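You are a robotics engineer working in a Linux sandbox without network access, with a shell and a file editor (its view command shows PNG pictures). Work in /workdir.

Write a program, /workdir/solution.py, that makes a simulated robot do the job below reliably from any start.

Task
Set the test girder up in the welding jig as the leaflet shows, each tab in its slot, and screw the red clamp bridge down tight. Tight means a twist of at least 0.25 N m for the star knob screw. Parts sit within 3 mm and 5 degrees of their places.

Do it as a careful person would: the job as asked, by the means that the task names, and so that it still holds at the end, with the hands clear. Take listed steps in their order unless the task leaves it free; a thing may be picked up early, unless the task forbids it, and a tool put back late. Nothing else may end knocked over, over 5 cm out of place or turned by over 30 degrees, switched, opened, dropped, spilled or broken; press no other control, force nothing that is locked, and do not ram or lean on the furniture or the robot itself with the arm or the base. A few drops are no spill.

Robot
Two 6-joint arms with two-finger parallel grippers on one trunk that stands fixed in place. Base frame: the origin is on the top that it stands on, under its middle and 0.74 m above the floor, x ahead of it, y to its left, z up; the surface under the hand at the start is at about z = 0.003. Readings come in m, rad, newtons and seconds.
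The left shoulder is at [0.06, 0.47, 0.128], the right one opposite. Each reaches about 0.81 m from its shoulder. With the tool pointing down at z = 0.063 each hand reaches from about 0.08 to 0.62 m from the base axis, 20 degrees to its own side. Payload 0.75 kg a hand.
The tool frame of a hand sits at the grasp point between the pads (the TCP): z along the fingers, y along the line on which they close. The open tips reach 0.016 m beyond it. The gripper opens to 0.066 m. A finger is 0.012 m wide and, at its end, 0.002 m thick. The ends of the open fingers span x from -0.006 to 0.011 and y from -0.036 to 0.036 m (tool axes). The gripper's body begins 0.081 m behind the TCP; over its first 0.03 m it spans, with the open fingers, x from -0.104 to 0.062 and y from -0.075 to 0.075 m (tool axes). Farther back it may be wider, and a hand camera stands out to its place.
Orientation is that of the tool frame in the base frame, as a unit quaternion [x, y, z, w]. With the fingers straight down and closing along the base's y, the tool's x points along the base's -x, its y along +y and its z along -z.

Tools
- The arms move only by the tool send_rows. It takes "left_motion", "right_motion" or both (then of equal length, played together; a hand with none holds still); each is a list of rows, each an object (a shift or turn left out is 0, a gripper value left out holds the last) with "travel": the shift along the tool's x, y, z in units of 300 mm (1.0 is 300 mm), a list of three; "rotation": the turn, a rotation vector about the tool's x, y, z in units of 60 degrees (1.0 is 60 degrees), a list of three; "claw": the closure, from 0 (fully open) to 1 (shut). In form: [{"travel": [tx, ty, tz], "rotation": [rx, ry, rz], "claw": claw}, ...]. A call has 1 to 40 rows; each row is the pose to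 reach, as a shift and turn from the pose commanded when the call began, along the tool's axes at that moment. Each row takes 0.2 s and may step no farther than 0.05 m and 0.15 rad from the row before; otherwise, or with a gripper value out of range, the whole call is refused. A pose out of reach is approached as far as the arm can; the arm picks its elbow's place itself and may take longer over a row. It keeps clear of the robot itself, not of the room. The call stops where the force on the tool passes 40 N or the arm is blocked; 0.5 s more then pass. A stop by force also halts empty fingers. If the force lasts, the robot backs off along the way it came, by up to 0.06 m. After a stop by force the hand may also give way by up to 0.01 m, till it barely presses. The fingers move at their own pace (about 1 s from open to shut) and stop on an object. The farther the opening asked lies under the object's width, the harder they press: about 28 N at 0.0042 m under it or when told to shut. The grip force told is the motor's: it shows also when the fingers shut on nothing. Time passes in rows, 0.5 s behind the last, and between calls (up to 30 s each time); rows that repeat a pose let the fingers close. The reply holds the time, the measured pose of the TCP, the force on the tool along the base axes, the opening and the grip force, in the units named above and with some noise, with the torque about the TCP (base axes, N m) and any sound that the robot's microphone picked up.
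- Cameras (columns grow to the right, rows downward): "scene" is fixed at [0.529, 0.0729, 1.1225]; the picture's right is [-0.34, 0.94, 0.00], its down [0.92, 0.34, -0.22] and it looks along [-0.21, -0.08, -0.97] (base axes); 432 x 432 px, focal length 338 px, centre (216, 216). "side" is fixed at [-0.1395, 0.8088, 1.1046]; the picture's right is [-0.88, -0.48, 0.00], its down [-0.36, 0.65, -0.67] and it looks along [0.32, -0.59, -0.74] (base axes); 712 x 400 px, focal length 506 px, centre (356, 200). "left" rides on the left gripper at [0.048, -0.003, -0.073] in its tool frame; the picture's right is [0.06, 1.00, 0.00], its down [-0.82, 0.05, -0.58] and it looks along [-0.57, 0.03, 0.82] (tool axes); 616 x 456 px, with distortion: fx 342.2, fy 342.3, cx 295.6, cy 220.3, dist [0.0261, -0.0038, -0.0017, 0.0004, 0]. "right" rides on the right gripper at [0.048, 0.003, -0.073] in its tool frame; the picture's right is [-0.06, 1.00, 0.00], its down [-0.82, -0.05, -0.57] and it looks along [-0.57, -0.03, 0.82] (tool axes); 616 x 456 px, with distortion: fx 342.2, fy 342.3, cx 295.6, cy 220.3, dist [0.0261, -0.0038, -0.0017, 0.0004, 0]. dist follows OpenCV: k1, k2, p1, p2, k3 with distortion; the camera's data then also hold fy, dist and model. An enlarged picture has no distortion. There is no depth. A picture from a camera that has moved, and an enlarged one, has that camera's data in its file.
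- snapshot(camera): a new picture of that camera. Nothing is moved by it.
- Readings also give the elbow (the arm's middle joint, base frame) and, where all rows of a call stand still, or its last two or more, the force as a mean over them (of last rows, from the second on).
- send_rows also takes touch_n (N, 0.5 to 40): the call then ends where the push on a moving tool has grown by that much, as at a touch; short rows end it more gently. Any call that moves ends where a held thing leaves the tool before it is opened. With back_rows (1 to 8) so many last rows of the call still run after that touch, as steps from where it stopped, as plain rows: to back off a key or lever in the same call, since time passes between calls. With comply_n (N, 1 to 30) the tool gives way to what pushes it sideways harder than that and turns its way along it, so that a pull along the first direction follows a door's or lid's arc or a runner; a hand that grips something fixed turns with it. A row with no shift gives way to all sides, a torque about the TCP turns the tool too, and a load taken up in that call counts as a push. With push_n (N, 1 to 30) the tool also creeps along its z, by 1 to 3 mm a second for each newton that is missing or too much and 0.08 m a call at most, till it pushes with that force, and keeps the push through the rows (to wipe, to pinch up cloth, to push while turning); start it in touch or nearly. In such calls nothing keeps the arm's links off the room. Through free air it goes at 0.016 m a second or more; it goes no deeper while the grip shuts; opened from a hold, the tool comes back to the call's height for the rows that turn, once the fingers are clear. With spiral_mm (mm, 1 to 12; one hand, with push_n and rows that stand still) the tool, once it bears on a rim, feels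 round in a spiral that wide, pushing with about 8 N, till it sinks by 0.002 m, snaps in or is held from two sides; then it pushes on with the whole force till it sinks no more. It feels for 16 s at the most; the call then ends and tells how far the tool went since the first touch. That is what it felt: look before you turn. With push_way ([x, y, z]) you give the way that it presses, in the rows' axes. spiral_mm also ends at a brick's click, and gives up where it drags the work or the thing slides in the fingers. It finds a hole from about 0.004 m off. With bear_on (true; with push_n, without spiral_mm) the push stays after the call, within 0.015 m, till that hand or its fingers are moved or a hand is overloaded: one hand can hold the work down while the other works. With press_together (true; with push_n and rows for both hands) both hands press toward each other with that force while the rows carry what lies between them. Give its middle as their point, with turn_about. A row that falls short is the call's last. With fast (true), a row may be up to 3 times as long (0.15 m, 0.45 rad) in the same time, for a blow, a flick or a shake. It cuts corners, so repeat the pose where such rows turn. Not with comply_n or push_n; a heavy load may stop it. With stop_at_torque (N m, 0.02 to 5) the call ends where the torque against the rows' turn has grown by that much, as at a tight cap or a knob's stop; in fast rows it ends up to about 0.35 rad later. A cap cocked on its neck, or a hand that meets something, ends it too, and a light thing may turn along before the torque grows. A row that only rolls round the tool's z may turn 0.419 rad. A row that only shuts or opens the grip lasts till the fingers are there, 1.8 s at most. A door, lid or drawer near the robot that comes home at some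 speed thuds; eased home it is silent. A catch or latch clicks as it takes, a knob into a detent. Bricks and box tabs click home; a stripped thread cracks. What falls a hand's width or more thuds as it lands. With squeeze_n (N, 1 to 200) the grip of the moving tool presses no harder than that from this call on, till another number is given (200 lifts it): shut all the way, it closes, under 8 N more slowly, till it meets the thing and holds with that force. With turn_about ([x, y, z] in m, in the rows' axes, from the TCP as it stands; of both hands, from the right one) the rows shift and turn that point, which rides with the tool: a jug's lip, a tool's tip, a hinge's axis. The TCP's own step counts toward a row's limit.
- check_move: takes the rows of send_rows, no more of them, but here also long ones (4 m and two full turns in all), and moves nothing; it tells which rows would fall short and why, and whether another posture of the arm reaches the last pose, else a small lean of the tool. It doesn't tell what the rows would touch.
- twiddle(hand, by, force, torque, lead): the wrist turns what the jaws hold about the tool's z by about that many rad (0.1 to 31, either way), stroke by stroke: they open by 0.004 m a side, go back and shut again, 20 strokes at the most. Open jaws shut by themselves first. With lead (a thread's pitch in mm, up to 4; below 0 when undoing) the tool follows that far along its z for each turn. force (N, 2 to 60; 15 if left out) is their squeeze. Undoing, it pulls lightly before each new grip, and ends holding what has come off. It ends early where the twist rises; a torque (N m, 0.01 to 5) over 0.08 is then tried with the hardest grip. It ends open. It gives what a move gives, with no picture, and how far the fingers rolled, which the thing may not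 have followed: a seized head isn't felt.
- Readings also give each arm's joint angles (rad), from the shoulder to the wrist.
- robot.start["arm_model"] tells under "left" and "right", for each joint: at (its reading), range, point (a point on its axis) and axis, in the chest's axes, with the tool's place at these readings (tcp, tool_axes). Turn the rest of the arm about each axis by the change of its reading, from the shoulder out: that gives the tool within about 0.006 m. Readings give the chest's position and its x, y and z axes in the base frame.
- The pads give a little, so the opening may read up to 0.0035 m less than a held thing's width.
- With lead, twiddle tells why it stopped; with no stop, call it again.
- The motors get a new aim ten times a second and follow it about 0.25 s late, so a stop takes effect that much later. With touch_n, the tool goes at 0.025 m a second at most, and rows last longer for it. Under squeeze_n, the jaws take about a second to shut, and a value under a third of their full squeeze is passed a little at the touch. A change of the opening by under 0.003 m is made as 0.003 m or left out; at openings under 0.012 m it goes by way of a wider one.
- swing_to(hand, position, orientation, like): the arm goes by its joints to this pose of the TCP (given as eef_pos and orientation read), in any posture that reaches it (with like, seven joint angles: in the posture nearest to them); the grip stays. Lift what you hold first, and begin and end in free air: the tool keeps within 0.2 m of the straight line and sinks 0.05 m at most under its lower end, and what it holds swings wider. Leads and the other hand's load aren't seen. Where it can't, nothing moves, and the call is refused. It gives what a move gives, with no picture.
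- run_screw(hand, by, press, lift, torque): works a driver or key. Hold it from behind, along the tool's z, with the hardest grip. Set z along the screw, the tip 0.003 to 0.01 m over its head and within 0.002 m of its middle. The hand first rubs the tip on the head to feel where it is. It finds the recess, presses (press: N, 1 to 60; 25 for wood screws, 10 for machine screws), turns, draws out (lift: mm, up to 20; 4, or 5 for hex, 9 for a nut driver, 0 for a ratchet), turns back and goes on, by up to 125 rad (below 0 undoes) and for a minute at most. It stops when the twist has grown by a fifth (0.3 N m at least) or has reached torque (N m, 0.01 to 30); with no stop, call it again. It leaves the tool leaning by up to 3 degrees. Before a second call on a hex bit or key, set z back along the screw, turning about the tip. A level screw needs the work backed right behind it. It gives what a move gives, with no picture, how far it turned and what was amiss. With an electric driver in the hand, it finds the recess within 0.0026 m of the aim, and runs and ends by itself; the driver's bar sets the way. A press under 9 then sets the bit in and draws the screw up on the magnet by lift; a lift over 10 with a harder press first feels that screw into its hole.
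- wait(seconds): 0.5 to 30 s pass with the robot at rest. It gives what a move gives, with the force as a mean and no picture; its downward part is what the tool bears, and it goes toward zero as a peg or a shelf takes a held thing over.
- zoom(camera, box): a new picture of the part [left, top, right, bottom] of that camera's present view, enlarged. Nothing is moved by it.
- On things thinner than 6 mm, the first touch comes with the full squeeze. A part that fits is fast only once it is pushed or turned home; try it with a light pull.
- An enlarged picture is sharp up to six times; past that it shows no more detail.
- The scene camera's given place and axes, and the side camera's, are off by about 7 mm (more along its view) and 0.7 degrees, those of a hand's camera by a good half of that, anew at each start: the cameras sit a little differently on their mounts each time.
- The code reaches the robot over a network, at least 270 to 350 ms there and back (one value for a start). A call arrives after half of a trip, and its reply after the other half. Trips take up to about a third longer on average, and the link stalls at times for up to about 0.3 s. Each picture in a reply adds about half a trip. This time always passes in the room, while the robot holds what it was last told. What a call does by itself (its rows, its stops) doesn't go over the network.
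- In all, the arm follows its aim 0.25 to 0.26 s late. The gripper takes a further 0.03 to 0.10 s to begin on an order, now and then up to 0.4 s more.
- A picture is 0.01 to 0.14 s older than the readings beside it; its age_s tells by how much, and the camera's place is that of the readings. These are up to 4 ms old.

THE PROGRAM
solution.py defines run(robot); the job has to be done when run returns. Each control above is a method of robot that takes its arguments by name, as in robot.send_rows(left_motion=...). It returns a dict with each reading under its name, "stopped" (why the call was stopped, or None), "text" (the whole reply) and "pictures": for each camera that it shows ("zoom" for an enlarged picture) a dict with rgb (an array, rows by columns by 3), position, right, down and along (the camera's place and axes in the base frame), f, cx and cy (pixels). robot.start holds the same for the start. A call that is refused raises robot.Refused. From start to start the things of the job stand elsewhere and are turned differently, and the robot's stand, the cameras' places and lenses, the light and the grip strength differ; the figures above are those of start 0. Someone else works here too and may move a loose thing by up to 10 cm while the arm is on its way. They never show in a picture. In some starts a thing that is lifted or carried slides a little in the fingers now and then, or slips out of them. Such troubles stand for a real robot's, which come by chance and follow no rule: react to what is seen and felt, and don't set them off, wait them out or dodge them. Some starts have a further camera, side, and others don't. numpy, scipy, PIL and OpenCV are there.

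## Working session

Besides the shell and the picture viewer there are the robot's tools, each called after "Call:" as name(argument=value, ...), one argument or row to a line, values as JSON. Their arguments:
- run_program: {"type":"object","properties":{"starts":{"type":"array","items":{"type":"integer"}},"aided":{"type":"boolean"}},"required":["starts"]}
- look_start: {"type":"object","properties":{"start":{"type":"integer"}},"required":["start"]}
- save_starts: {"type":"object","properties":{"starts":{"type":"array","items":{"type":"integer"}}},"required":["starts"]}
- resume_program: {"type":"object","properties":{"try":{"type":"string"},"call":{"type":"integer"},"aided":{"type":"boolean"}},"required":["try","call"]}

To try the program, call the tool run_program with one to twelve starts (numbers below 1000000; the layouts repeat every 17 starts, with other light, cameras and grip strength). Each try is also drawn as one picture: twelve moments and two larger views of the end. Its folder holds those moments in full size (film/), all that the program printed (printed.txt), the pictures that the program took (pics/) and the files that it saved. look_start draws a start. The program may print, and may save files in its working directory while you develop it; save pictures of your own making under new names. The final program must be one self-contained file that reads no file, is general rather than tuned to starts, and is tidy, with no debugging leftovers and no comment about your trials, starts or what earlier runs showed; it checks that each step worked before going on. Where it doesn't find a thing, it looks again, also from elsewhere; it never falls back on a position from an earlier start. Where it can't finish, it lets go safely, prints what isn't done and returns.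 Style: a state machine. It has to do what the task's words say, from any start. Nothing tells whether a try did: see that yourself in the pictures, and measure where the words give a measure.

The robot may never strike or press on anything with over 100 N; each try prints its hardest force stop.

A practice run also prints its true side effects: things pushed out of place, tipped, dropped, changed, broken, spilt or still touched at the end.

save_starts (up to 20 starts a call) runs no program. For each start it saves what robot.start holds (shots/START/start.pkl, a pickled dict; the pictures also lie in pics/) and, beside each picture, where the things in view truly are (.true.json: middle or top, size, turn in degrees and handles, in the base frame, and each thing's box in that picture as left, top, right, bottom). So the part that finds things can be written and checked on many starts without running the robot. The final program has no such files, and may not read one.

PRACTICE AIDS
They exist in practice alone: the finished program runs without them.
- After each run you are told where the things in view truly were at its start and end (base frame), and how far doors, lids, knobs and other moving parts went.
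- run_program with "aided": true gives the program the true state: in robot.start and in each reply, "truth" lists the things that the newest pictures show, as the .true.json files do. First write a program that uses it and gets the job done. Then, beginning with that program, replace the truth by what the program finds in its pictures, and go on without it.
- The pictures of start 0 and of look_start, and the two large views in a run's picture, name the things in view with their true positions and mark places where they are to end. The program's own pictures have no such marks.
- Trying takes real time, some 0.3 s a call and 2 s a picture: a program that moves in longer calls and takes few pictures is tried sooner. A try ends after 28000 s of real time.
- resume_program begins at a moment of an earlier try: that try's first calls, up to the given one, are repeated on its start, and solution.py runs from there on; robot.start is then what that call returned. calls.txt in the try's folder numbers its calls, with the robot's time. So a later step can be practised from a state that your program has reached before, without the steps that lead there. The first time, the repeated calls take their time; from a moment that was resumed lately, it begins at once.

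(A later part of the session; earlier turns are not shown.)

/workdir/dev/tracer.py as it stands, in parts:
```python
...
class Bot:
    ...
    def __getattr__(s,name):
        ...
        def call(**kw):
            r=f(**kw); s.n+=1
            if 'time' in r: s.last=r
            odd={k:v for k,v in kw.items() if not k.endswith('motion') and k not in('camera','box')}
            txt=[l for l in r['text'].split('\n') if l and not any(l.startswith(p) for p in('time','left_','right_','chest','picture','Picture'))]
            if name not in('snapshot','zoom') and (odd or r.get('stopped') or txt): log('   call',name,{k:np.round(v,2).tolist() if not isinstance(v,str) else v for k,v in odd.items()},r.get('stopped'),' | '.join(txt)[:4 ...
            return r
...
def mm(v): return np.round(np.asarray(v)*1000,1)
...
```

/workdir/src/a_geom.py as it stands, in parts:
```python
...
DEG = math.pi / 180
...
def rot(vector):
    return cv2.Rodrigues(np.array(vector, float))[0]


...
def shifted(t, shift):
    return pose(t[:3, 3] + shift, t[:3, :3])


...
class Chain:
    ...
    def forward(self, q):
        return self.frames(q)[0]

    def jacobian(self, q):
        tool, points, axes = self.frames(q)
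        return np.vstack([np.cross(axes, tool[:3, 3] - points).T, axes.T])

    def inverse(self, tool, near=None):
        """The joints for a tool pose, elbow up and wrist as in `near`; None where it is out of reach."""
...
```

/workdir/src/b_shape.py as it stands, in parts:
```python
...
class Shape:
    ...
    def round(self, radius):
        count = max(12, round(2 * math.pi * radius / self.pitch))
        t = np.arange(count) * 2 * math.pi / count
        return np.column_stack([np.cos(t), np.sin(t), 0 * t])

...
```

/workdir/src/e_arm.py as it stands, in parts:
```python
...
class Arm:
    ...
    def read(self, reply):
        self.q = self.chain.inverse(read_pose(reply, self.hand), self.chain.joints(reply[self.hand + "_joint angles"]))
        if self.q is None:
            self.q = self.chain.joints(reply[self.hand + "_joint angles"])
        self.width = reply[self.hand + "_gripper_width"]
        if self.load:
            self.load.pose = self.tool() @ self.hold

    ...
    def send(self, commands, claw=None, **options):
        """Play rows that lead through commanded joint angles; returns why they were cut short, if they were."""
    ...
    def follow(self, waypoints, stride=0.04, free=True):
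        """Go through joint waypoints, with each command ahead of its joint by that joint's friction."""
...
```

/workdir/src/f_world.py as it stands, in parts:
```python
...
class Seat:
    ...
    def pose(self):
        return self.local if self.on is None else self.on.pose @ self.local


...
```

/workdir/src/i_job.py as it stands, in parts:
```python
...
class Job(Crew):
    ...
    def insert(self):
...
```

```bash
cd /workdir; cut -c1-200 runs/011_start19/log.txt
```

```text
   0     0 == survey 
   1     3    call send_rows {} None left joints allow a turn about the tool's z of: [2.967, -2.967]
   1     3    follow left 1 miss [ 1.2 -0.2 -4.8] [-1.4 -0.3  0.1]° at [202. 735. 245.] w66.0 F [1. 2. 6.]
   2     7    call send_rows {} None right joints allow a turn about the tool's z of: [2.967, -2.967]
   2     7    follow right 1 miss [-3.2 -0.1 -6.7] [ 1.3 -0.7  0.2]° at [ 198. -735.  243.] w66.0 F [ 6. -8.  6.]
  11    16    anchor scene jig OK s0.79 a267 st1.7 [ 5.7 -9.3  4.3] [0.4 0.3 0.1]°
  11    25    find clamp bridge 1.6s 0.84[ 153. -307.   80.] t8
  11    26    find brass stud 1.8s 0.63[ 464. -210.   80.] t0
  11    29    find stop disc 2.1s 0.76[  68. -165.   27.] t4 0.75[ 551. -251.   27.] t0 0.74[107. -53.  28.] t7 0.73[446.  43.  27.] t0 0.70[463. -48.  27.] t0 0.70[ 329. -451.   28.] t9
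  11    33    find star knob screw 4.1s 0.53[ 475. -481.   26.] t79 0.45[ 538. -352.   20.] t89
  11    33    cpu 18 s
  11    33 == learn_arms 
  12    44    call send_rows {} None left joints allow a turn about the tool's z of: [2.967, -2.967]
  12    44    claw left 12.0 -> 11.8 moved [-1.1  1.1 -3.2] [-0.3 -0.  -0. ]°
  13    46    fingers left True s0.90 a66 [ 8.2 -3.2 -7.5] [-0.   0.3  0. ]°
  14    48    call send_rows {} None left joints allow a turn about the tool's z of: [2.967, -2.967]
  14    48    claw left 36.0 -> 35.8 moved [ 0.1  0.  -0.1] [ 0. -0.  0.]°
  15    49    fingers left True s0.95 a82 [ 8.5 -3.4 -8.2] [-0.1  0.3  0. ]°
  16    50    call send_rows {} None left joints allow a turn about the tool's z of: [2.967, -2.967]
  16    50    claw left 66.0 -> 65.8 moved [ 0.1 -0.1 -0.1] [-0.   0.3 -0. ]°
  17    52    fingers left True s0.96 a94 [ 8.6 -3.3 -8.2] [-0.1  0.3  0.1]°
  18    57    call send_rows {} None left joints allow a turn about the tool's z of: [2.967, -2.967]
  18    57    follow left 1 miss [-1.9  1.1  6.4] [-0.2 -1.1  0.2]° at [246. 126. 283.] w65.8 F [-5.  9. -8.]
  19    59    anchor left jig OK s0.89 a265 st0.4 [-0.3 -2.8  1.2] [0.5 0.  0.3]°
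  20    64    call send_rows {} None left joints allow a turn about the tool's z of: [5.061, -0.873]
  20    64    follow left 1 miss [ 2.5  0.6 -1.3] [-0.  -0.4  0.3]° at [427. 168. 218.] w65.8 F [ 2. -1.  5.]
  21    66    anchor left jig OK s0.86 a268 st0.8 [ 7.1 -3.  -2.3] [ 0.4  1.2 -0.4]°
  22    69    call send_rows {} None left joints allow a turn about the tool's z of: [5.236, -0.698]
  22    69    follow left 1 miss [ 0.8  0.3 -0.6] [0.  0.1 0.1]° at [269. -24. 199.] w65.8 F [-8. 20. -9.]
  23    70    anchor left jig OK s0.90 a315 st1.2 [ 0.7 -2.1 -4. ] [ 0.7 -0.1  0.1]°
  24    77    call send_rows {} None left joints allow a turn about the tool's z of: [0.349, -5.76]
  24    77    follow left 1 miss [-3.3  1.5  7.1] [-1.3 -0.7  0.2]° at [252. 219. 232.] w65.8 F [ 5. -7.  4.]
  25    79    anchor left jig OK s0.89 a254 st1.4 [-2.   2.4 -3. ] [-0.3 -0.1  0. ]°
  26    84    call send_rows {} None left joints allow a turn about the tool's z of: [2.443, -3.665]
  26    84    follow left 1 miss [ 1.6 -1.6 -1.4] [-2.5  1.1 -0.9]° at [409. 186. 223.] w65.8 F [-15.   7.  -6.]
  27    86    anchor left jig OK s0.83 a248 st0.5 [ 0.4 -0.3 -0. ] [ 0.   0.  -0.1]°
  28    90    call send_rows {} None left joints allow a turn about the tool's z of: [0.873, -5.061]
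  28    90    follow left 1 miss [-0.3 -1.4 -7.4] [ 1.9 -0.3 -0.6]° at [311.  22. 299.] w65.8 F [ 1.  0. -4.]
  29    92    anchor left jig OK s0.81 a243 st0.4 [ 0.2  0.  -0.1] [-0.  0.  0.]°
  30    97    call send_rows {} None left joints allow a turn about the tool's z of: [2.967, -2.967]
  30    97    follow left 1 miss [ 0.5 -1.2 -1.2] [-0.7 -1.2  0.2]° at [210. 726. 248.] w65.8 F [6. 8. 6.]
  31    98    call send_rows {} None right joints allow a turn about the tool's z of: [2.967, -2.967]
  31    98    claw right 12.0 -> 11.8 moved [-1.6  2.1  2.7] [-0.7 -0.1 -0. ]°
  32   100    fingers right True s0.81 a71 [-2.9  1.7  4.8] [ 0.2 -0.   0.1]°
  33   101    call send_rows {} None right joints allow a turn about the tool's z of: [2.967, -2.967]
  33   101    claw right 36.0 -> 35.8 moved [-0.1 -0.1  0. ] [ 0. -0. -0.]°
  34   102    fingers right True s0.85 a89 [-2.9  1.9  5. ] [ 0.2 -0.1  0.1]°
  35   103    call send_rows {} None right joints allow a turn about the tool's z of: [2.967, -2.967]
  35   103    claw right 66.0 -> 65.8 moved [-0.2 -0.   0. ] [ 0.1 -0.1 -0.2]°
  36   105    fingers right True s0.88 a99 [-2.9  1.8  5.2] [ 0.3 -0.1  0.1]°
  37   106    call send_rows {} None left joints allow a turn about the tool's z of: [2.967, -2.967]
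  37   106    follow left 1 miss [-1.9 -1.1 -2. ] [-0.1  0.2  0.7]° at [208. 726. 248.] w65.8 F [-4. -6. -3.]
  38   111    call send_rows {} None right joints allow a turn about the tool's z of: [2.793, -3.142]
  38   111    follow right 1 miss [-7.2 -0.1 10. ] [ 1.1 -1.5 -0.5]° at [234. -56. 299.] w65.8 F [ -6. -16. -12.]
  39   113    anchor right jig OK s0.83 a285 st0.3 [ 3.3 -2.4  0.2] [0.3 0.5 0.1]°
  40   134    call send_rows {} None right joints allow a turn about the tool's z of: [0.698, -5.236]
  40   134    follow right 1 miss [1.9 1.2 0. ] [1.2 0.3 0.4]° at [ 449. -113.  224.] w65.8 F [2. 1. 4.]
  41   136    anchor right jig OK s0.83 a271 st0.1 [ 0.1 -0.4  0. ] [ 0.1 -0.   0. ]°
  42   138    call send_rows {} None right joints allow a turn about the tool's z of: [2.094, -4.014]
  42   138    follow right 1 miss [-2.1 -3.  14.3] [ 2.1 -1.2 -0.1]° at [ 205. -154.  235.] w65.8 F [7. 7. 2.]
  43   140    anchor right jig OK s0.83 a265 st2.2 [ 4.9  0.3 -1.5] [-0.  -0.1 -0.2]°
  44   145    call send_rows {} None right joints allow a turn about the tool's z of: [5.061, -0.873]
  44   145    follow right 1 miss [ 2.   1.8 -2. ] [-0.7 -0.5 -1. ]° at [272. -91. 271.] w65.8 F [ -3. -10.  -6.]
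  45   147    anchor right jig OK s0.86 a285 st0.9 [-0.2  0.  -0.6] [-0.   0.1 -0.1]°
  46   149    call send_rows {} None right joints allow a turn about the tool's z of: [5.585, -0.349]
  46   149    follow right 1 miss [-0.   1.1 -0.5] [0.1 0.1 0.7]° at [303.  28. 212.] w65.8 F [ -7. -19.  -9.]
  47   151    anchor right jig OK s0.81 a302 st0.8 [-0.5 -0.5 -0.1] [ 0. -0.  0.]°
  48   155    call send_rows {} None right joints allow a turn about the tool's z of: [3.316, -2.793]
  48   155    follow right 1 miss [ 1.5 -0.8 -3.6] [ 0.4  0.8 -0. ]° at [ 351. -161.  228.] w65.8 F [12.  8.  2.]
  49   157    anchor right jig OK s0.86 a274 st1.4 [0.9 0.6 0.3] [-0.1 -0.   0. ]°
  50   161    call send_rows {} None right joints allow a turn about the tool's z of: [2.967, -2.967]
  50   161    follow right 1 miss [ 0.  -3.2 -8.3] [ 1.3 -0.5 -0.1]° at [ 217. -746.  243.] w65.8 F [ 6. -9.  6.]
  50   162    cpu 15 s
  50   162 == choose 
  50   162 == inspect left stop disc [446.  43.  27.] -> jig [50. 75.  0.] lean 10/10 cost 0.2
  51   168    call send_rows {} None left joints allow a turn about the tool's z of: [3.142, -2.793]
  51   168    follow left 1 miss [-0.  -3.1  3.8] [ 0.1 -0.8 -0.4]° at [397.  90. 147.] w65.8 F [-6.  9. -1.]
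  52   170    anchor left jig OK s0.92 a151 st0.3 [-0.2  0.  -0. ] [0. 0. 0.]°
  52   170    track left stop disc OK s0.70 a26 st0.7 [-1.1  0.7  0.7] [ 0.2 -0.  -0. ]° at [462.3 -47.8  27.7]
  52   171    find stop disc 0.9s 0.77[446.  43.  28.] t0
  52   171    track left stop disc OK s0.71 a43 st0.0 [-0.  0.  0.] [ 0.  0. -0.]° at [445.5  43.4  27.7]
  52   171 == grasp left stop disc [446.  43.  28.] -> jig [50. 75.  0.] lean 9/10 cost 0.2
  53   173    call send_rows {} None left joints allow a turn about the tool's z of: [2.967, -2.967]
  53   173    follow left 1 miss [-1.6  1.3 -1.3] [ 0.5  0.1 -0.7]° at [440.  49.  83.] w65.8 F [-11.  11.  -1.]
  54   174    call send_rows {} None left joints allow a turn about the tool's z of: [2.967, -2.967]
  54   174    claw left 60.8 -> 60.9 moved [ 0.4 -1.  -0.1] [-0. -0.  0.]°
  55   175    anchor left jig OK s0.76 a28 st0.2 [-0.1 -0.   0. ] [0. 0. 0.]°
  55   175    track left stop disc OK s0.66 a66 st0.2 [ 0.2 -0.3 -0.3] [-0.3 -0.   0. ]° at [445.8  43.1  27.4]
  56   176    call send_rows {} None left joints allow a turn about the tool's z of: [3.142, -2.967]
  56   176    follow left 1 miss [ 0.9 -1.8  1. ] [-0.5 -0.2  0.1]° at [444.  44.  70.] w60.9 F [ 1. -3.  5.]
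  57   178    call send_rows {} None left joints allow a turn about the tool's z of: [3.142, -2.967]
  57   178    follow left 2 miss [ 0.1  0.7 -0.2] [0.3 0.1 0. ]° at [443.  46.  69.] w60.9 F [ 1. -1.  4.]
  58   180    call send_rows {} None left joints allow a turn about the tool's z of: [3.142, -2.967]
  58   180    follow left 1 miss [ 1.  -0.1  0.5] [-0.  -0.   0.1]° at [448.  42.  40.] w60.9 F [-0. -2.  4.]
  59   181    call send_rows {} None left joints allow a turn about the tool's z of: [3.142, -2.967]
  59   181    claw left 0.0 -> 42.1 moved [ 0.2 -0.  -1.8] [-0.  0. -0.]°
  60   183    call send_rows {} None left joints allow a turn about the tool's z of: [2.967, -2.967]
  60   183    follow left 1 miss [ -1.3   1.6 -12.1] [ 0.8  0.9 -0. ]° at [446.  44.  46.] w42.1 F [-1. -0. -8.]
  60   183 == carry 
  61   184    anchor left jig OK s0.84 a16 st1.8 [-2.4 -0.   0.5] [-0.   0.3 -0.1]°
  61   184    track left stop disc OK s0.58 a64 st1.1 [-1.1  0.9  1.5] [0.2 0.6 0. ]° at [442.   45.4  35.9]
  62   187    call send_rows {} None left joints allow a turn about the tool's z of: [2.793, -3.142]
  62   187    follow left 2 miss [-0.   0.1  2. ] [ 0.  -0.3  0.2]° at [343. 112.  89.] w42.1 F [  8. -10.  -2.]
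  63   193    call send_rows {} None right joints allow a turn about the tool's z of: [4.363, -1.745]
  63   193    follow right 1 miss [-7.8  4.5 14.3] [ 0.5 -1.2  0.9]° at [364. -36. 153.] w65.8 F [ -8. -10.  -2.]
  63   193 == line_up 
  64   195    call send_rows {} None left joints allow a turn about the tool's z of: [2.793, -3.142]
  64   195    follow left 1 miss [-0.5  0.7  1.4] [-0.3 -0.3 -0.2]° at [340. 113.  74.] w42.1 F [ 0. -0.  2.]
  65   196    anchor left jig OK s0.77 a74 st0.4 [-0.1  0.3 -0. ] [ 0.1 -0.   0.1]°
  65   196    track left stop disc OK s0.63 a67 st0.4 [-0.5  0.4 -0.1] [-0. -0.  0.]° at [339.  114.7  62.9]
  66   198    anchor right jig OK s0.87 a220 st0.5 [-0.   0.2  0. ] [-0.  -0.1 -0. ]°
  66   198    track right stop disc OK s0.53 a50 st1.8 [ 0.5 -0.6 -0.8] [ 0.5 -0.1  0. ]° at [339.5 114.1  62.1]
  66   198   GAUGE toes [-0.2  0.3 25.1] turn [ 0.2 -0.2  0. ]
  67   201    call send_rows {} None left joints allow a turn about the tool's z of: [2.793, -3.142]
  67   201    follow left 2 miss [ 0.4  0.1 -0.3] [ 0.1  0.2 -0.2]° at [341. 113.  74.] w42.1 F [ 1. -1.  3.]
  68   204    call send_rows {} None left joints allow a turn about the tool's z of: [2.793, -3.142]
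  68   204    follow left 2 miss [0.1 0.1 0.2] [ 0.  -0.1  0.5]° at [341. 113.  74.] w42.1 F [ 2. -0.  3.]
  69   206    anchor left jig OK s0.75 a71 st0.2 [ 0.1 -0.1 -0.2] [ 0. -0.  0.]°
  69   206    track left stop disc OK s0.64 a68 st1.1 [-0.6  1.2  1. ] [-0.5 -0.1 -0. ]° at [339.3 114.7  62.7]
  70   208    anchor right jig OK s0.86 a216 st0.3 [-0.1 -0.1  0.1] [0. 0. 0.]°
  70   208    track right stop disc OK s0.53 a50 st1.7 [ 0.5 -0.6 -0.8] [ 0.3 -0.2  0. ]° at [339.8 114.1  61.9]
  70   208   GAUGE toes [ 0.1  0.3 24.9] turn [-0.  -0.3  0. ]
  70   208 == insert 
  71   211    call send_rows {} None left joints allow a turn about the tool's z of: [2.793, -3.142]
  71   211    follow left 1 miss [0.1 0.  0.7] [-0.1  0.  -0.1]° at [341. 113.  49.] w42.1 F [-0. -1.  7.]
  71   211 == release 
  72   212    anchor left jig OK s0.84 a75 st0.3 [-0.2 -0.1 -0.1] [-0.  -0.1 -0. ]°
  72   212    track left stop disc OK s0.70 a74 st1.1 [-0.4  1.   1.2] [ 0.2  0.2 -0. ]° at [339.9 114.3  37.8]
  73   214    anchor right jig OK s0.87 a174 st0.1 [-0.  0.  0.] [ 0. -0. -0.]°
  73   214    track right stop disc OK s0.56 a44 st1.4 [ 0.5 -0.4 -0.5] [-0.2 -0.1 -0. ]° at [340.4 113.9  37.3]
  73   214   GAUGE toes [0.5 0.  0.3] turn [-0.2  0.1 -0. ]
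  74   215    call send_rows {} None left joints allow a turn about the tool's z of: [2.793, -3.142]
  75   217    call send_rows {} None left joints allow a turn about the tool's z of: [2.793, -3.142]
  75   217    claw left 60.8 -> 61.1 moved [0.2 0.2 0.1] [0. 0. 0.]°
  76   219    call send_rows {} None left joints allow a turn about the tool's z of: [2.793, -3.142]
  76   219    follow left 2 miss [-0.6 -0.6  2.6] [-0.2 -0.2 -0.1]° at [336. 120.  95.] w61.1 F [-0. -1. -7.]
  76   219 == verify 
  77   220    anchor left jig OK s0.85 a165 st1.0 [0.1 0.1 0.5] [-0.   0.1  0. ]°
  77   220    track left stop disc OK s0.71 a72 st0.5 [0.2 0.4 0.8] [ 0.4  0.  -0. ]° at [340.  114.2  37.8]
  78   222    anchor right jig OK s0.89 a225 st0.1 [-0.  -0.  -0.1] [-0.  0. -0.]°
  78   222    track right stop disc OK s0.66 a59 st0.8 [ 0.2 -0.4 -0.6] [-0.2 -0.  -0. ]° at [340.3 113.9  37.2]
  78   222   VERIFY stop disc seated [0.5 0.1 0.2] [ 0.1  0.  -0. ]°
  78   222 == choose 
  78   223 == inspect right stop disc [ 329. -451.   28.] -> jig [ 50. -75.   0.] lean 9/0 cost 0.3
  79   227    call send_rows {} None right joints allow a turn about the tool's z of: [2.793, -3.142]
  79   227    follow right 1 miss [ 1.4 -0.6  4.3] [ 0.7 -1.5 -0.3]° at [ 290. -457.  177.] w65.8 F [9. 2. 1.]
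  80   229    anchor right block OK s0.78 a170 st2.6 [ 0.6  1.6 -0.3] [-0.1 -0.1 -0.2]°
  80   229    track right star knob screw OK s0.48 a30 st1.9 [-0.   1.5 -2.7] [-2.  -2.6 -0.3]° at [ 474.8 -479.3   23.1]
  80   230    find stop disc 1.0s 0.74[ 328. -449.   27.] t0
  80   230    track right stop disc OK s0.67 a45 st0.0 [-0. -0.  0.] [0. 0. 0.]° at [ 328.1 -448.9   27. ]
  80   230 == grasp right stop disc [ 328. -449.   27.] -> jig [ 50. -75.   0.] lean 0/0 cost 0.2
  81   233    call send_rows {} None right joints allow a turn about the tool's z of: [3.142, -2.793]
  81   233    follow right 1 miss [-0.1  1.1 -3.6] [0.  0.7 0.7]° at [ 331. -447.   80.] w65.8 F [ 1. -0.  6.]
  82   234    call send_rows {} None right joints allow a turn about the tool's z of: [3.142, -2.793]
  82   234    claw right 60.8 -> 60.9 moved [-0.2  0.3 -0.6] [-0.   0.2  0.2]°
  83   236    anchor right block OK s0.63 a135 st2.2 [0.9 0.3 0.6] [-0.   0.2 -0.1]°
  83   236    track right stop disc OK s0.62 a74 st0.6 [-0.3 -0.4  1.4] [-0.2  0.4 -0. ]° at [ 327.8 -449.3   28.4]
  84   237    call send_rows {} None right joints allow a turn about the tool's z of: [3.142, -2.967]
  84   237    follow right 1 miss [ 0.1  1.4 -0.6] [ 0.1 -0.  -0.2]° at [ 332. -447.   69.] w60.9 F [ 2. -1.  5.]
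  85   238    call send_rows {} None right joints allow a turn about the tool's z of: [3.142, -2.967]
  85   238    follow right 1 miss [1.3 1.3 1.2] [-0.  -0.   0.5]° at [ 333. -447.   41.] w60.9 F [ 1. -0.  6.]
  86   241    call send_rows {} None right joints allow a turn about the tool's z of: [3.142, -2.967]
  86   241    claw right 0.0 -> 41.5 moved [-0.4 -0.1 -0.4] [-0. -0. -0.]°
  87   244    call send_rows {} None right joints allow a turn about the tool's z of: [3.142, -2.967]
  87   244    follow right 1 miss [-1.7 -1.  -1.9] [0.1 0.6 0.1]° at [ 331. -448.   58.] w41.5 F [ -0.   1. -10.]
  87   244 == carry 
  88   246    anchor right block OK s0.66 a92 st1.1 [ 0.5 -0.5  0.9] [-0.1  0.2  0.2]°
  88   246    track right stop disc OK s0.64 a70 st0.8 [-1.1 -0.3 -1.1] [-0.2  0.2  0. ]° at [ 325.8 -449.8   47.2]
  89   252    call send_rows {} None left joints allow a turn about the tool's z of: [2.967, -2.967]
  89   252    follow left 1 miss [ 0.1 -0.7 -1.3] [-0.7 -1.1 -0.1]° at [210. 726. 248.] w61.1 F [ 0.  0. -7.]
  90   258    call send_rows {} None right joints allow a turn about the tool's z of: [2.967, -2.967]
  90   258    follow right 3 miss [-0.3 -0.8  0.8] [-0.9 -1.4 -0.9]° at [342. -32.  90.] w41.5 F [ -8. -17.  -4.]
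  91   266    call send_rows {} None left joints allow a turn about the tool's z of: [1.222, -4.712]
  91   266    follow left 1 miss [ 0.5 -0.9 -1.5] [ 0.9 -0.6 -0.1]° at [448. 138. 164.] w61.1 F [-11.   6.  -2.]
  92   269    call send_rows {} None left joints allow a turn about the tool's z of: [1.222, -4.712]
  92   269    claw left 66.0 -> 66.0 moved [ 0.1 -0.1 -0. ] [-0. -0.  0.]°
  92   269 == line_up 
  93   271    call send_rows {} None right joints allow a turn about the tool's z of: [2.967, -2.967]
  93   271    follow right 1 miss [-2.1  2.7  1.4] [ 0.7  0.4 -0.4]° at [341. -29.  75.] w41.5 F [3. 4. 3.]
  94   272    anchor right jig OK s0.85 a91 st0.6 [-0.3 -0.5 -0.1] [ 0.1 -0.1 -0. ]°
  94   272    track right stop disc OK s0.70 a78 st0.3 [ 0.1 -0.2  0. ] [ 0.4  0.1 -0. ]° at [338.3 -34.   63.2]
  95   274    anchor left jig OK s0.75 a231 st0.5 [ 0.1 -0.1  0.1] [ 0. -0. -0.]°
  95   274    track left stop disc OK s0.52 a48 st1.9 [ 0.3  0.3 -0.6] [-0.5  0.3  0. ]° at [338.6 -33.6  62.6]
  95   274   GAUGE toes [-1.6  2.8 25.6] turn [ 0.6  0.5 -0. ]
  96   277    call send_rows {} None right joints allow a turn about the tool's z of: [2.967, -2.967]
  96   277    follow right 2 miss [ 0.6 -0.3 -0.2] [-0.3 -0.2  0.2]° at [342. -32.  75.] w41.5 F [2. 4. 3.]
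  97   281    call send_rows {} None right joints allow a turn about the tool's z of: [2.967, -2.967]
  97   281    follow right 2 miss [ 0.1 -0.8 -0.2] [-0.3  0.2 -0.2]° at [342. -33.  75.] w41.5 F [1. 4. 2.]
  98   284    call send_rows {} None right joints allow a turn about the tool's z of: [2.967, -2.967]
  98   284    follow right 2 miss [-0.2 -0.4 -3.7] [-0.1  0.   0. ]° at [341. -32.  71.] w41.5 F [4. 7. 2.]
  99   287    call send_rows {} None right joints allow a turn about the tool's z of: [2.967, -2.967]
  99   287    follow right 2 miss [0.1 1.  1.9] [ 0.2  0.2 -0. ]° at [342. -31.  77.] w41.5 F [2. 4. 2.]
 100   289    anchor right jig OK s0.85 a89 st0.3 [-0.3  0.1 -0.2] [ 0. -0.  0.]°
 100   289    track right stop disc OK s0.71 a77 st0.9 [-0.9 -0.2  0.9] [ 0.6 -0.2 -0. ]° at [339.5 -35.4  64.4]
 101   290    anchor left jig OK s0.75 a224 st0.1 [ 0. -0.  0.] [ 0. -0.  0.]°
 101   290    track left stop disc OK s0.50 a46 st2.2 [ 0.4  0.2 -0.6] [-0.7  0.1  0. ]° at [339.9 -35.1  63.8]
 101   290   GAUGE toes [-0.1  1.1 26.8] turn [ 0. -0.  0.]
 102   293    call send_rows {} None right joints allow a turn about the tool's z of: [2.967, -2.967]
 102   293    follow right 2 miss [ 0.2 -1.4 -2.8] [-0.2 -0.1  0.3]° at [342. -33.  72.] w41.5 F [3. 6. 2.]
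 103   297    call send_rows {} None right joints allow a turn about the tool's z of: [2.967, -2.967]
 103   297    follow right 2 miss [-0.5  0.6  0.9] [ 0.1  0.  -0.1]° at [341. -31.  76.] w41.5 F [-0. -0. -1.]
 104   300    call send_rows {} None right joints allow a turn about the tool's z of: [2.967, -2.967]
 104   300    follow right 2 miss [-0.2  0.2  0.4] [ 0.  -0.  -0.1]° at [342. -32.  75.] w41.5 F [3. 6. 2.]
 105   303    call send_rows {} None right joints allow a turn about the tool's z of: [2.967, -2.967]
 105   303    follow right 2 miss [ 0.  -0.3  0.4] [-0.   0.1 -0.2]° at [342. -32.  75.] w41.5 F [1. 2. 0.]
 106   305    anchor right jig OK s0.84 a87 st0.2 [0.1 0.1 0.1] [-0.  -0.1 -0. ]°
 106   305    track right stop disc OK s0.70 a76 st0.8 [-0.9 -0.1  0.7] [ 0.7 -0.1  0. ]° at [339.8 -36.8  63.1]
 107   306    anchor left jig OK s0.74 a219 st0.1 [-0. -0. -0.] [ 0. -0. -0.]°
 107   306    track left stop disc OK s0.52 a48 st2.2 [ 0.4  0.2 -0.6] [-0.6  0.3  0. ]° at [340.2 -36.6  62.5]
 107   306   GAUGE toes [ 0.1 -0.4 25.5] turn [ 0.   0.1 -0. ]
 108   310    call send_rows {} None right joints allow a turn about the tool's z of: [2.967, -2.967]
 108   310    follow right 2 miss [-0.1 -0.3  0.1] [-0.1 -0.2  0.2]° at [342. -32.  75.] w41.5 F [-2. -4. -2.]
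 109   313    call send_rows {} None right joints allow a turn about the tool's z of: [2.967, -2.967]
 109   313    follow right 2 miss [0.  1.4 3. ] [0.3 0.1 0. ]° at [342. -30.  78.] w41.5 F [2. 4. 3.]
 110   316    call send_rows {} None right joints allow a turn about the tool's z of: [2.967, -2.967]
 110   316    follow right 2 miss [-0.7 -0.6 -1.2] [-0.1 -0.1  0.1]° at [341. -32.  74.] w41.5 F [2. 4. 3.]
 111   320    call send_rows {} None right joints allow a turn about the tool's z of: [2.967, -2.967]
 111   320    follow right 2 miss [1.3 0.  0.9] [ 0.1  0.2 -0.1]° at [343. -32.  76.] w41.5 F [3. 4. 3.]
 112   321    anchor right jig OK s0.86 a82 st0.1 [ 0.  -0.  -0.2] [-0. -0. -0.]°
 112   321    track right stop disc OK s0.71 a76 st0.9 [-1.   0.   0.8] [ 0.7 -0.2 -0. ]° at [340.5 -36.5  63.3]
 113   323    anchor left jig OK s0.75 a217 st0.1 [-0. -0. -0.] [-0. -0. -0.]°
 113   323    track left stop disc OK s0.52 a48 st2.3 [ 0.4  0.2 -0.7] [-0.7  0.2  0. ]° at [340.9 -36.2  62.6]
 113   323   GAUGE toes [ 0.8 -0.  25.6] turn [ 0.   0.2 -0. ]
 114   326    call send_rows {} None right joints allow a turn about the tool's z of: [2.967, -2.967]
 114   326    follow right 2 miss [-0.6  0.6  0.2] [-0.2 -0.1 -0.1]° at [341. -31.  75.] w41.5 F [2. 4. 3.]
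 115   329    call send_rows {} None right joints allow a turn about the tool's z of: [2.967, -2.967]
 115   329    follow right 2 miss [-1.   0.1 -1.5] [-0.1  0.1 -0.1]° at [341. -32.  73.] w41.5 F [-1.  0.  1.]
 116   332    call send_rows {} None right joints allow a turn about the tool's z of: [2.967, -2.967]
 116   332    follow right 2 miss [ 0.  -0.4 -2.1] [ 0.1  0.1 -0.1]° at [342. -32.  73.] w41.5 F [-2. -0. -0.]
 117   335    call send_rows {} None right joints allow a turn about the tool's z of: [2.967, -2.967]
 117   335    follow right 2 miss [-0.1 -0.2  0.5] [-0.1  0.1 -0.2]° at [342. -32.  75.] w41.5 F [4. 6. 3.]
 117   335 == insert 
 118   339    call send_rows {} None right joints allow a turn about the tool's z of: [2.967, -2.967]
 118   339    follow right 1 miss [1.  1.4 6.5] [ 0.4 -0.2  0.2]° at [343. -30.  55.] w41.5 F [1. 5. 8.]
 119   345    call send_rows {'push_n': 10, 'spiral_mm': 3, 'push_way': [0.02, -0.0, 1.0]} stopped in row 3 (right hand): it sank and bears again, or is held from two sides; the commanded pose is now 
 119   345 == release 
 120   346    anchor right jig OK s0.86 a98 st0.2 [-0.2 -0.  -0. ] [ 0. -0.  0.]°
 120   346    track right stop disc OK s0.71 a77 st1.4 [-0.8 -0.2  1.8] [-0.6  0.1 -0. ]° at [340.2 -35.9  37.4]
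 121   348    anchor left jig OK s0.76 a226 st0.2 [ 0.1 -0.1  0.1] [ 0. -0. -0.]°
 121   348    track left stop disc OK s0.59 a45 st2.0 [ 0.2  0.2 -0.4] [-0.5  0.5  0. ]° at [340.4 -35.7  37. ]
 121   348   GAUGE toes [0.3 0.3 0. ] turn [-0.6  0.3 -0. ]
 122   349    call send_rows {} None right joints allow a turn about the tool's z of: [2.967, -2.967]
 123   351    call send_rows {} None right joints allow a turn about the tool's z of: [2.967, -2.967]
 123   351    claw right 60.8 -> 60.6 moved [ 0.   0.2 -0.1] [0.1 0.1 0. ]°
 124   353    call send_rows {} None right joints allow a turn about the tool's z of: [2.967, -2.967]
 124   353    follow right 2 miss [-0.2 -0.6 -6.3] [-0.7  0.4  0. ]° at [342. -33.  87.] w60.6 F [ 1. -1. -7.]
 124   353 == verify 
 125   355    anchor right jig OK s0.85 a178 st1.3 [0.4 0.1 0.1] [0.  0.2 0. ]°
 125   355    track right stop disc OK s0.71 a86 st0.3 [0.3 0.2 0.6] [ 0.1 -0.2 -0. ]° at [340.2 -35.9  37.6]
 126   356    anchor left jig OK s0.77 a246 st0.2 [-0.1 -0.  -0.1] [-0.  0.  0.]°
 126   356    track left stop disc OK s0.65 a57 st1.3 [ 0.1  0.2 -0.5] [-0.4  0.3 -0. ]° at [340.4 -35.7  37.1]
 126   356   VERIFY stop disc seated [0.4 0.4 0.1] [-0.2  0.1 -0. ]°
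 126   356 == choose 
 126   356 STOP
```

```bash
cd /workdir; grep -n "push_n" runs/011_start19/log.txt | cut -c1-700; sed -i "s/for p in('time','left_','right_','chest','picture','Picture'))\]/for p in('time','left_','right_','chest','picture','Picture','left joints allow','right joints allow'))]/" dev/tracer.py; cat > solution.py <<'EOF'
import sys; sys.path.insert(0,'/workdir/dev')
from tracer import *
def run(robot):
    f=open('out.txt','w'); a=Arm(robot,'right'); D=[]
    T=pose([0.33,-0.03,0.12],rot(Z*63*DEG)@rot(Y*math.pi)); q=a.chain.inverse(T); a.follow([q])
    J=a.chain.jacobian(q); up=a.chain.inverse(shifted(T,Z*0.01))-q
    print('up 10mm',up*1e3,file=f)
    def go(cmds,tag):
        a.send(cmds); D.append((tag,a.command,a.q)); print('%-12s'%tag,'cmd-q0',np.round((a.command-q)*1e3,1),'q-q0',np.round((a.q-q)*1e3,1),'xyz',mm(a.chain.forward(a.q)[:3,3]-T[:3,3]),file=f,flush=True)
    s=np.sign(up); s[[0,3,5]]=1; hi=q+up*1.0+FRICTION[(s>0).astype(int),range(6)]+np.array([3,0,0,4,0,4])*1e-3; lo=q+FRICTION[(s<0).astype(int),range(6)]
    for n in (3,8,20):
        for k in range(4):
            go([a.command+(hi-a.command)*min(1,i/3) for i in range(1,5)],'hi')
            go([hi+(lo-hi)*i/n for i in range(1,n+1)]+[lo],'lo%d'%n)
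        r=robot.wait(seconds=2); a.read(r); print('wait',np.round((a.q-q)*1e3,1),file=f)
    go([a.command+(hi-a.command)*min(1,i/3) for i in range(1,5)],'hi')
    for i in range(1,25): go([hi+(lo-hi)*i/20],'step%d'%i)
    for i in range(23,8,-1): go([hi+(lo-hi)*i/20],'back%d'%i)
    pickle.dump(D,open('d.pkl','wb'))
EOF
```

```text
235: 119   345    call send_rows {'push_n': 10, 'spiral_mm': 3, 'push_way': [0.02, -0.0, 1.0]} stopped in row 3 (right hand): it sank and bears again, or is held from two sides; the commanded pose is now the measured one right joints allow a turn about the tool's z of: [2.967, -2.967] | the right tool went since the first touch: [-0.0006, -0.0009, -0.0067] | stopped in row 3 (right hand): it sank and bears again, or is held from two sides; the commanded pose is now the measured one
```

Call:
run_program(
  starts=[19],
)

```text
start 19: the program crashed; ended at 3 s after 1 calls; force stops 0; side effects: none; picture: runs/012_start19/film.png
truly, at the start (base frame, m): dark bottom flange middle [0.226, 0.385, 0.023], turned -90.0 degrees; bright top flange middle [0.319, 0.384, 0.023], turned -93.0 degrees; long web plate middle [0.385, 0.385, 0.04], turned -90.0 degrees; narrow stiffener middle [0.452, 0.497, 0.037], turned -90.0 degrees; narrow stiffener middle [0.452, 0.452, 0.037], turned -90.0 degrees; narrow stiffener middle [0.452, 0.407, 0.037], turned -90.0 degrees; narrow stiffener middle [0.452, 0.362, 0.037], turned -90.0 degrees; girder end plate middle [0.452, 0.317, 0.037], turned -90.0 degrees; girder end plate middle [0.452, 0.272, 0.037], turned -90.0 degrees; yellow stop disc middle [0.434, 0.054, 0.017], turned 115.0 degrees; yellow stop disc middle [0.057, -0.154, 0.017], turned -110.0 degrees; yellow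 stop disc middle [0.538, -0.239, 0.017], turned -77.0 degrees; yellow stop disc middle [0.095, -0.043, 0.017], turned -69.0 degrees; yellow stop disc middle [0.451, -0.038, 0.017], turned -2.0 degrees; yellow stop disc middle [0.316, -0.439, 0.017], turned -130.0 degrees; brass earth stud middle [0.452, -0.199, 0.058], turned -90.0 degrees
truly, at the end (base frame, m): dark bottom flange middle [0.226, 0.385, 0.023], turned -90.0 degrees; bright top flange middle [0.319, 0.384, 0.023], turned -93.0 degrees; long web plate middle [0.385, 0.385, 0.04], turned -90.0 degrees; narrow stiffener middle [0.452, 0.497, 0.037], turned -90.0 degrees; narrow stiffener middle [0.452, 0.452, 0.037], turned -90.0 degrees; narrow stiffener middle [0.452, 0.407, 0.037], turned -90.0 degrees; narrow stiffener middle [0.452, 0.362, 0.037], turned -90.0 degrees; girder end plate middle [0.452, 0.317, 0.037], turned -90.0 degrees; girder end plate middle [0.452, 0.272, 0.037], turned -90.0 degrees; yellow stop disc middle [0.434, 0.054, 0.017], turned 115.0 degrees; yellow stop disc middle [0.057, -0.154, 0.017], turned -110.0 degrees; yellow stop disc middle [0.538, -0.239, 0.017], turned -77.0 degrees; yellow stop disc middle [0.095, -0.043, 0.017], turned -69.0 degrees; yellow stop disc middle [0.451, -0.038, 0.017], turned -2.0 degrees; yellow stop disc middle [0.316, -0.439, 0.017], turned -130.0 degrees; brass earth stud middle [0.452, -0.199, 0.058], turned -90.0 degrees
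Traceback (most recent call last):
  File "solution.py", line 5, in run
    T=pose([0.33,-0.03,0.12],rot(Z*63*DEG)@rot(Y*math.pi)); q=a.chain.inverse(T); a.follow([q])
                                                                                  ~~~~~~~~^^^^^
  File "/workdir/dev/tracer.py", line 48, in <lambda>
    old=getattr(cls,name); setattr(cls,name,lambda s,*a,**k:f(old,s,*a,**k))
                                                            ~^^^^^^^^^^^^^^
  File "/workdir/dev/tracer.py", line 80, in _
    old(s,way,*a,**k); log('   follow',s.hand,len(way),'miss',step(gap(s.tool(way[-1]),s.tool())),'at',mm(s.tool()[:3,3]).round(),'w%.1f'%(s.width*1000),'F',np.round(BOT.last[s.hand+'_ft_force']))
                                                                                                                                                                      ^^^^^^^^
AttributeError: 'NoneType' object has no attribute 'last'
```

```bash
cd /workdir; cat runs/012_start19/out.txt
```

```text
(no output)
```

```bash
cd /workdir; sed -i "s/f=open('out.txt','w'); a=Arm(robot,'right'); D=\[\]/f=open('out.txt','w'); job,_=begin(robot); a=job.arms[1]; D=[]/" solution.py
```

```text
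(no output)
```

Call:
run_program(
  starts=[19],
)

```text
start 19: the program ran to its end; ended at 112 s after 68 calls; force stops 0; side effects: none; picture: runs/013_start19/film.png
truly, at the start (base frame, m): dark bottom flange middle [0.226, 0.385, 0.023], turned -90.0 degrees; bright top flange middle [0.319, 0.384, 0.023], turned -93.0 degrees; long web plate middle [0.385, 0.385, 0.04], turned -90.0 degrees; narrow stiffener middle [0.452, 0.497, 0.037], turned -90.0 degrees; narrow stiffener middle [0.452, 0.452, 0.037], turned -90.0 degrees; narrow stiffener middle [0.452, 0.407, 0.037], turned -90.0 degrees; narrow stiffener middle [0.452, 0.362, 0.037], turned -90.0 degrees; girder end plate middle [0.452, 0.317, 0.037], turned -90.0 degrees; girder end plate middle [0.452, 0.272, 0.037], turned -90.0 degrees; yellow stop disc middle [0.434, 0.054, 0.017], turned 115.0 degrees; yellow stop disc middle [0.057, -0.154, 0.017], turned -110.0 degrees; yellow stop disc middle [0.538, -0.239, 0.017], turned -77.0 degrees; yellow stop disc middle [0.095, -0.043, 0.017], turned -69.0 degrees; yellow stop disc middle [0.451, -0.038, 0.017], turned -2.0 degrees; yellow stop disc middle [0.316, -0.439, 0.017], turned -130.0 degrees; brass earth stud middle [0.452, -0.199, 0.058], turned -90.0 degrees
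truly, at the end (base frame, m): dark bottom flange middle [0.226, 0.385, 0.023], turned -90.0 degrees; bright top flange middle [0.319, 0.384, 0.023], turned -93.0 degrees; long web plate middle [0.385, 0.385, 0.04], turned -90.0 degrees; narrow stiffener middle [0.452, 0.497, 0.037], turned -90.0 degrees; narrow stiffener middle [0.452, 0.452, 0.037], turned -90.0 degrees; narrow stiffener middle [0.452, 0.407, 0.037], turned -90.0 degrees; narrow stiffener middle [0.452, 0.362, 0.037], turned -90.0 degrees; girder end plate middle [0.452, 0.317, 0.037], turned -90.0 degrees; girder end plate middle [0.452, 0.272, 0.037], turned -90.0 degrees; yellow stop disc middle [0.434, 0.054, 0.017], turned 115.0 degrees; yellow stop disc middle [0.057, -0.154, 0.017], turned -110.0 degrees; yellow stop disc middle [0.538, -0.239, 0.017], turned -77.0 degrees; yellow stop disc middle [0.095, -0.043, 0.017], turned -69.0 degrees; yellow stop disc middle [0.451, -0.038, 0.017], turned -2.0 degrees; yellow stop disc middle [0.316, -0.439, 0.017], turned -130.0 degrees; brass earth stud middle [0.452, -0.199, 0.058], turned -90.0 degrees
```

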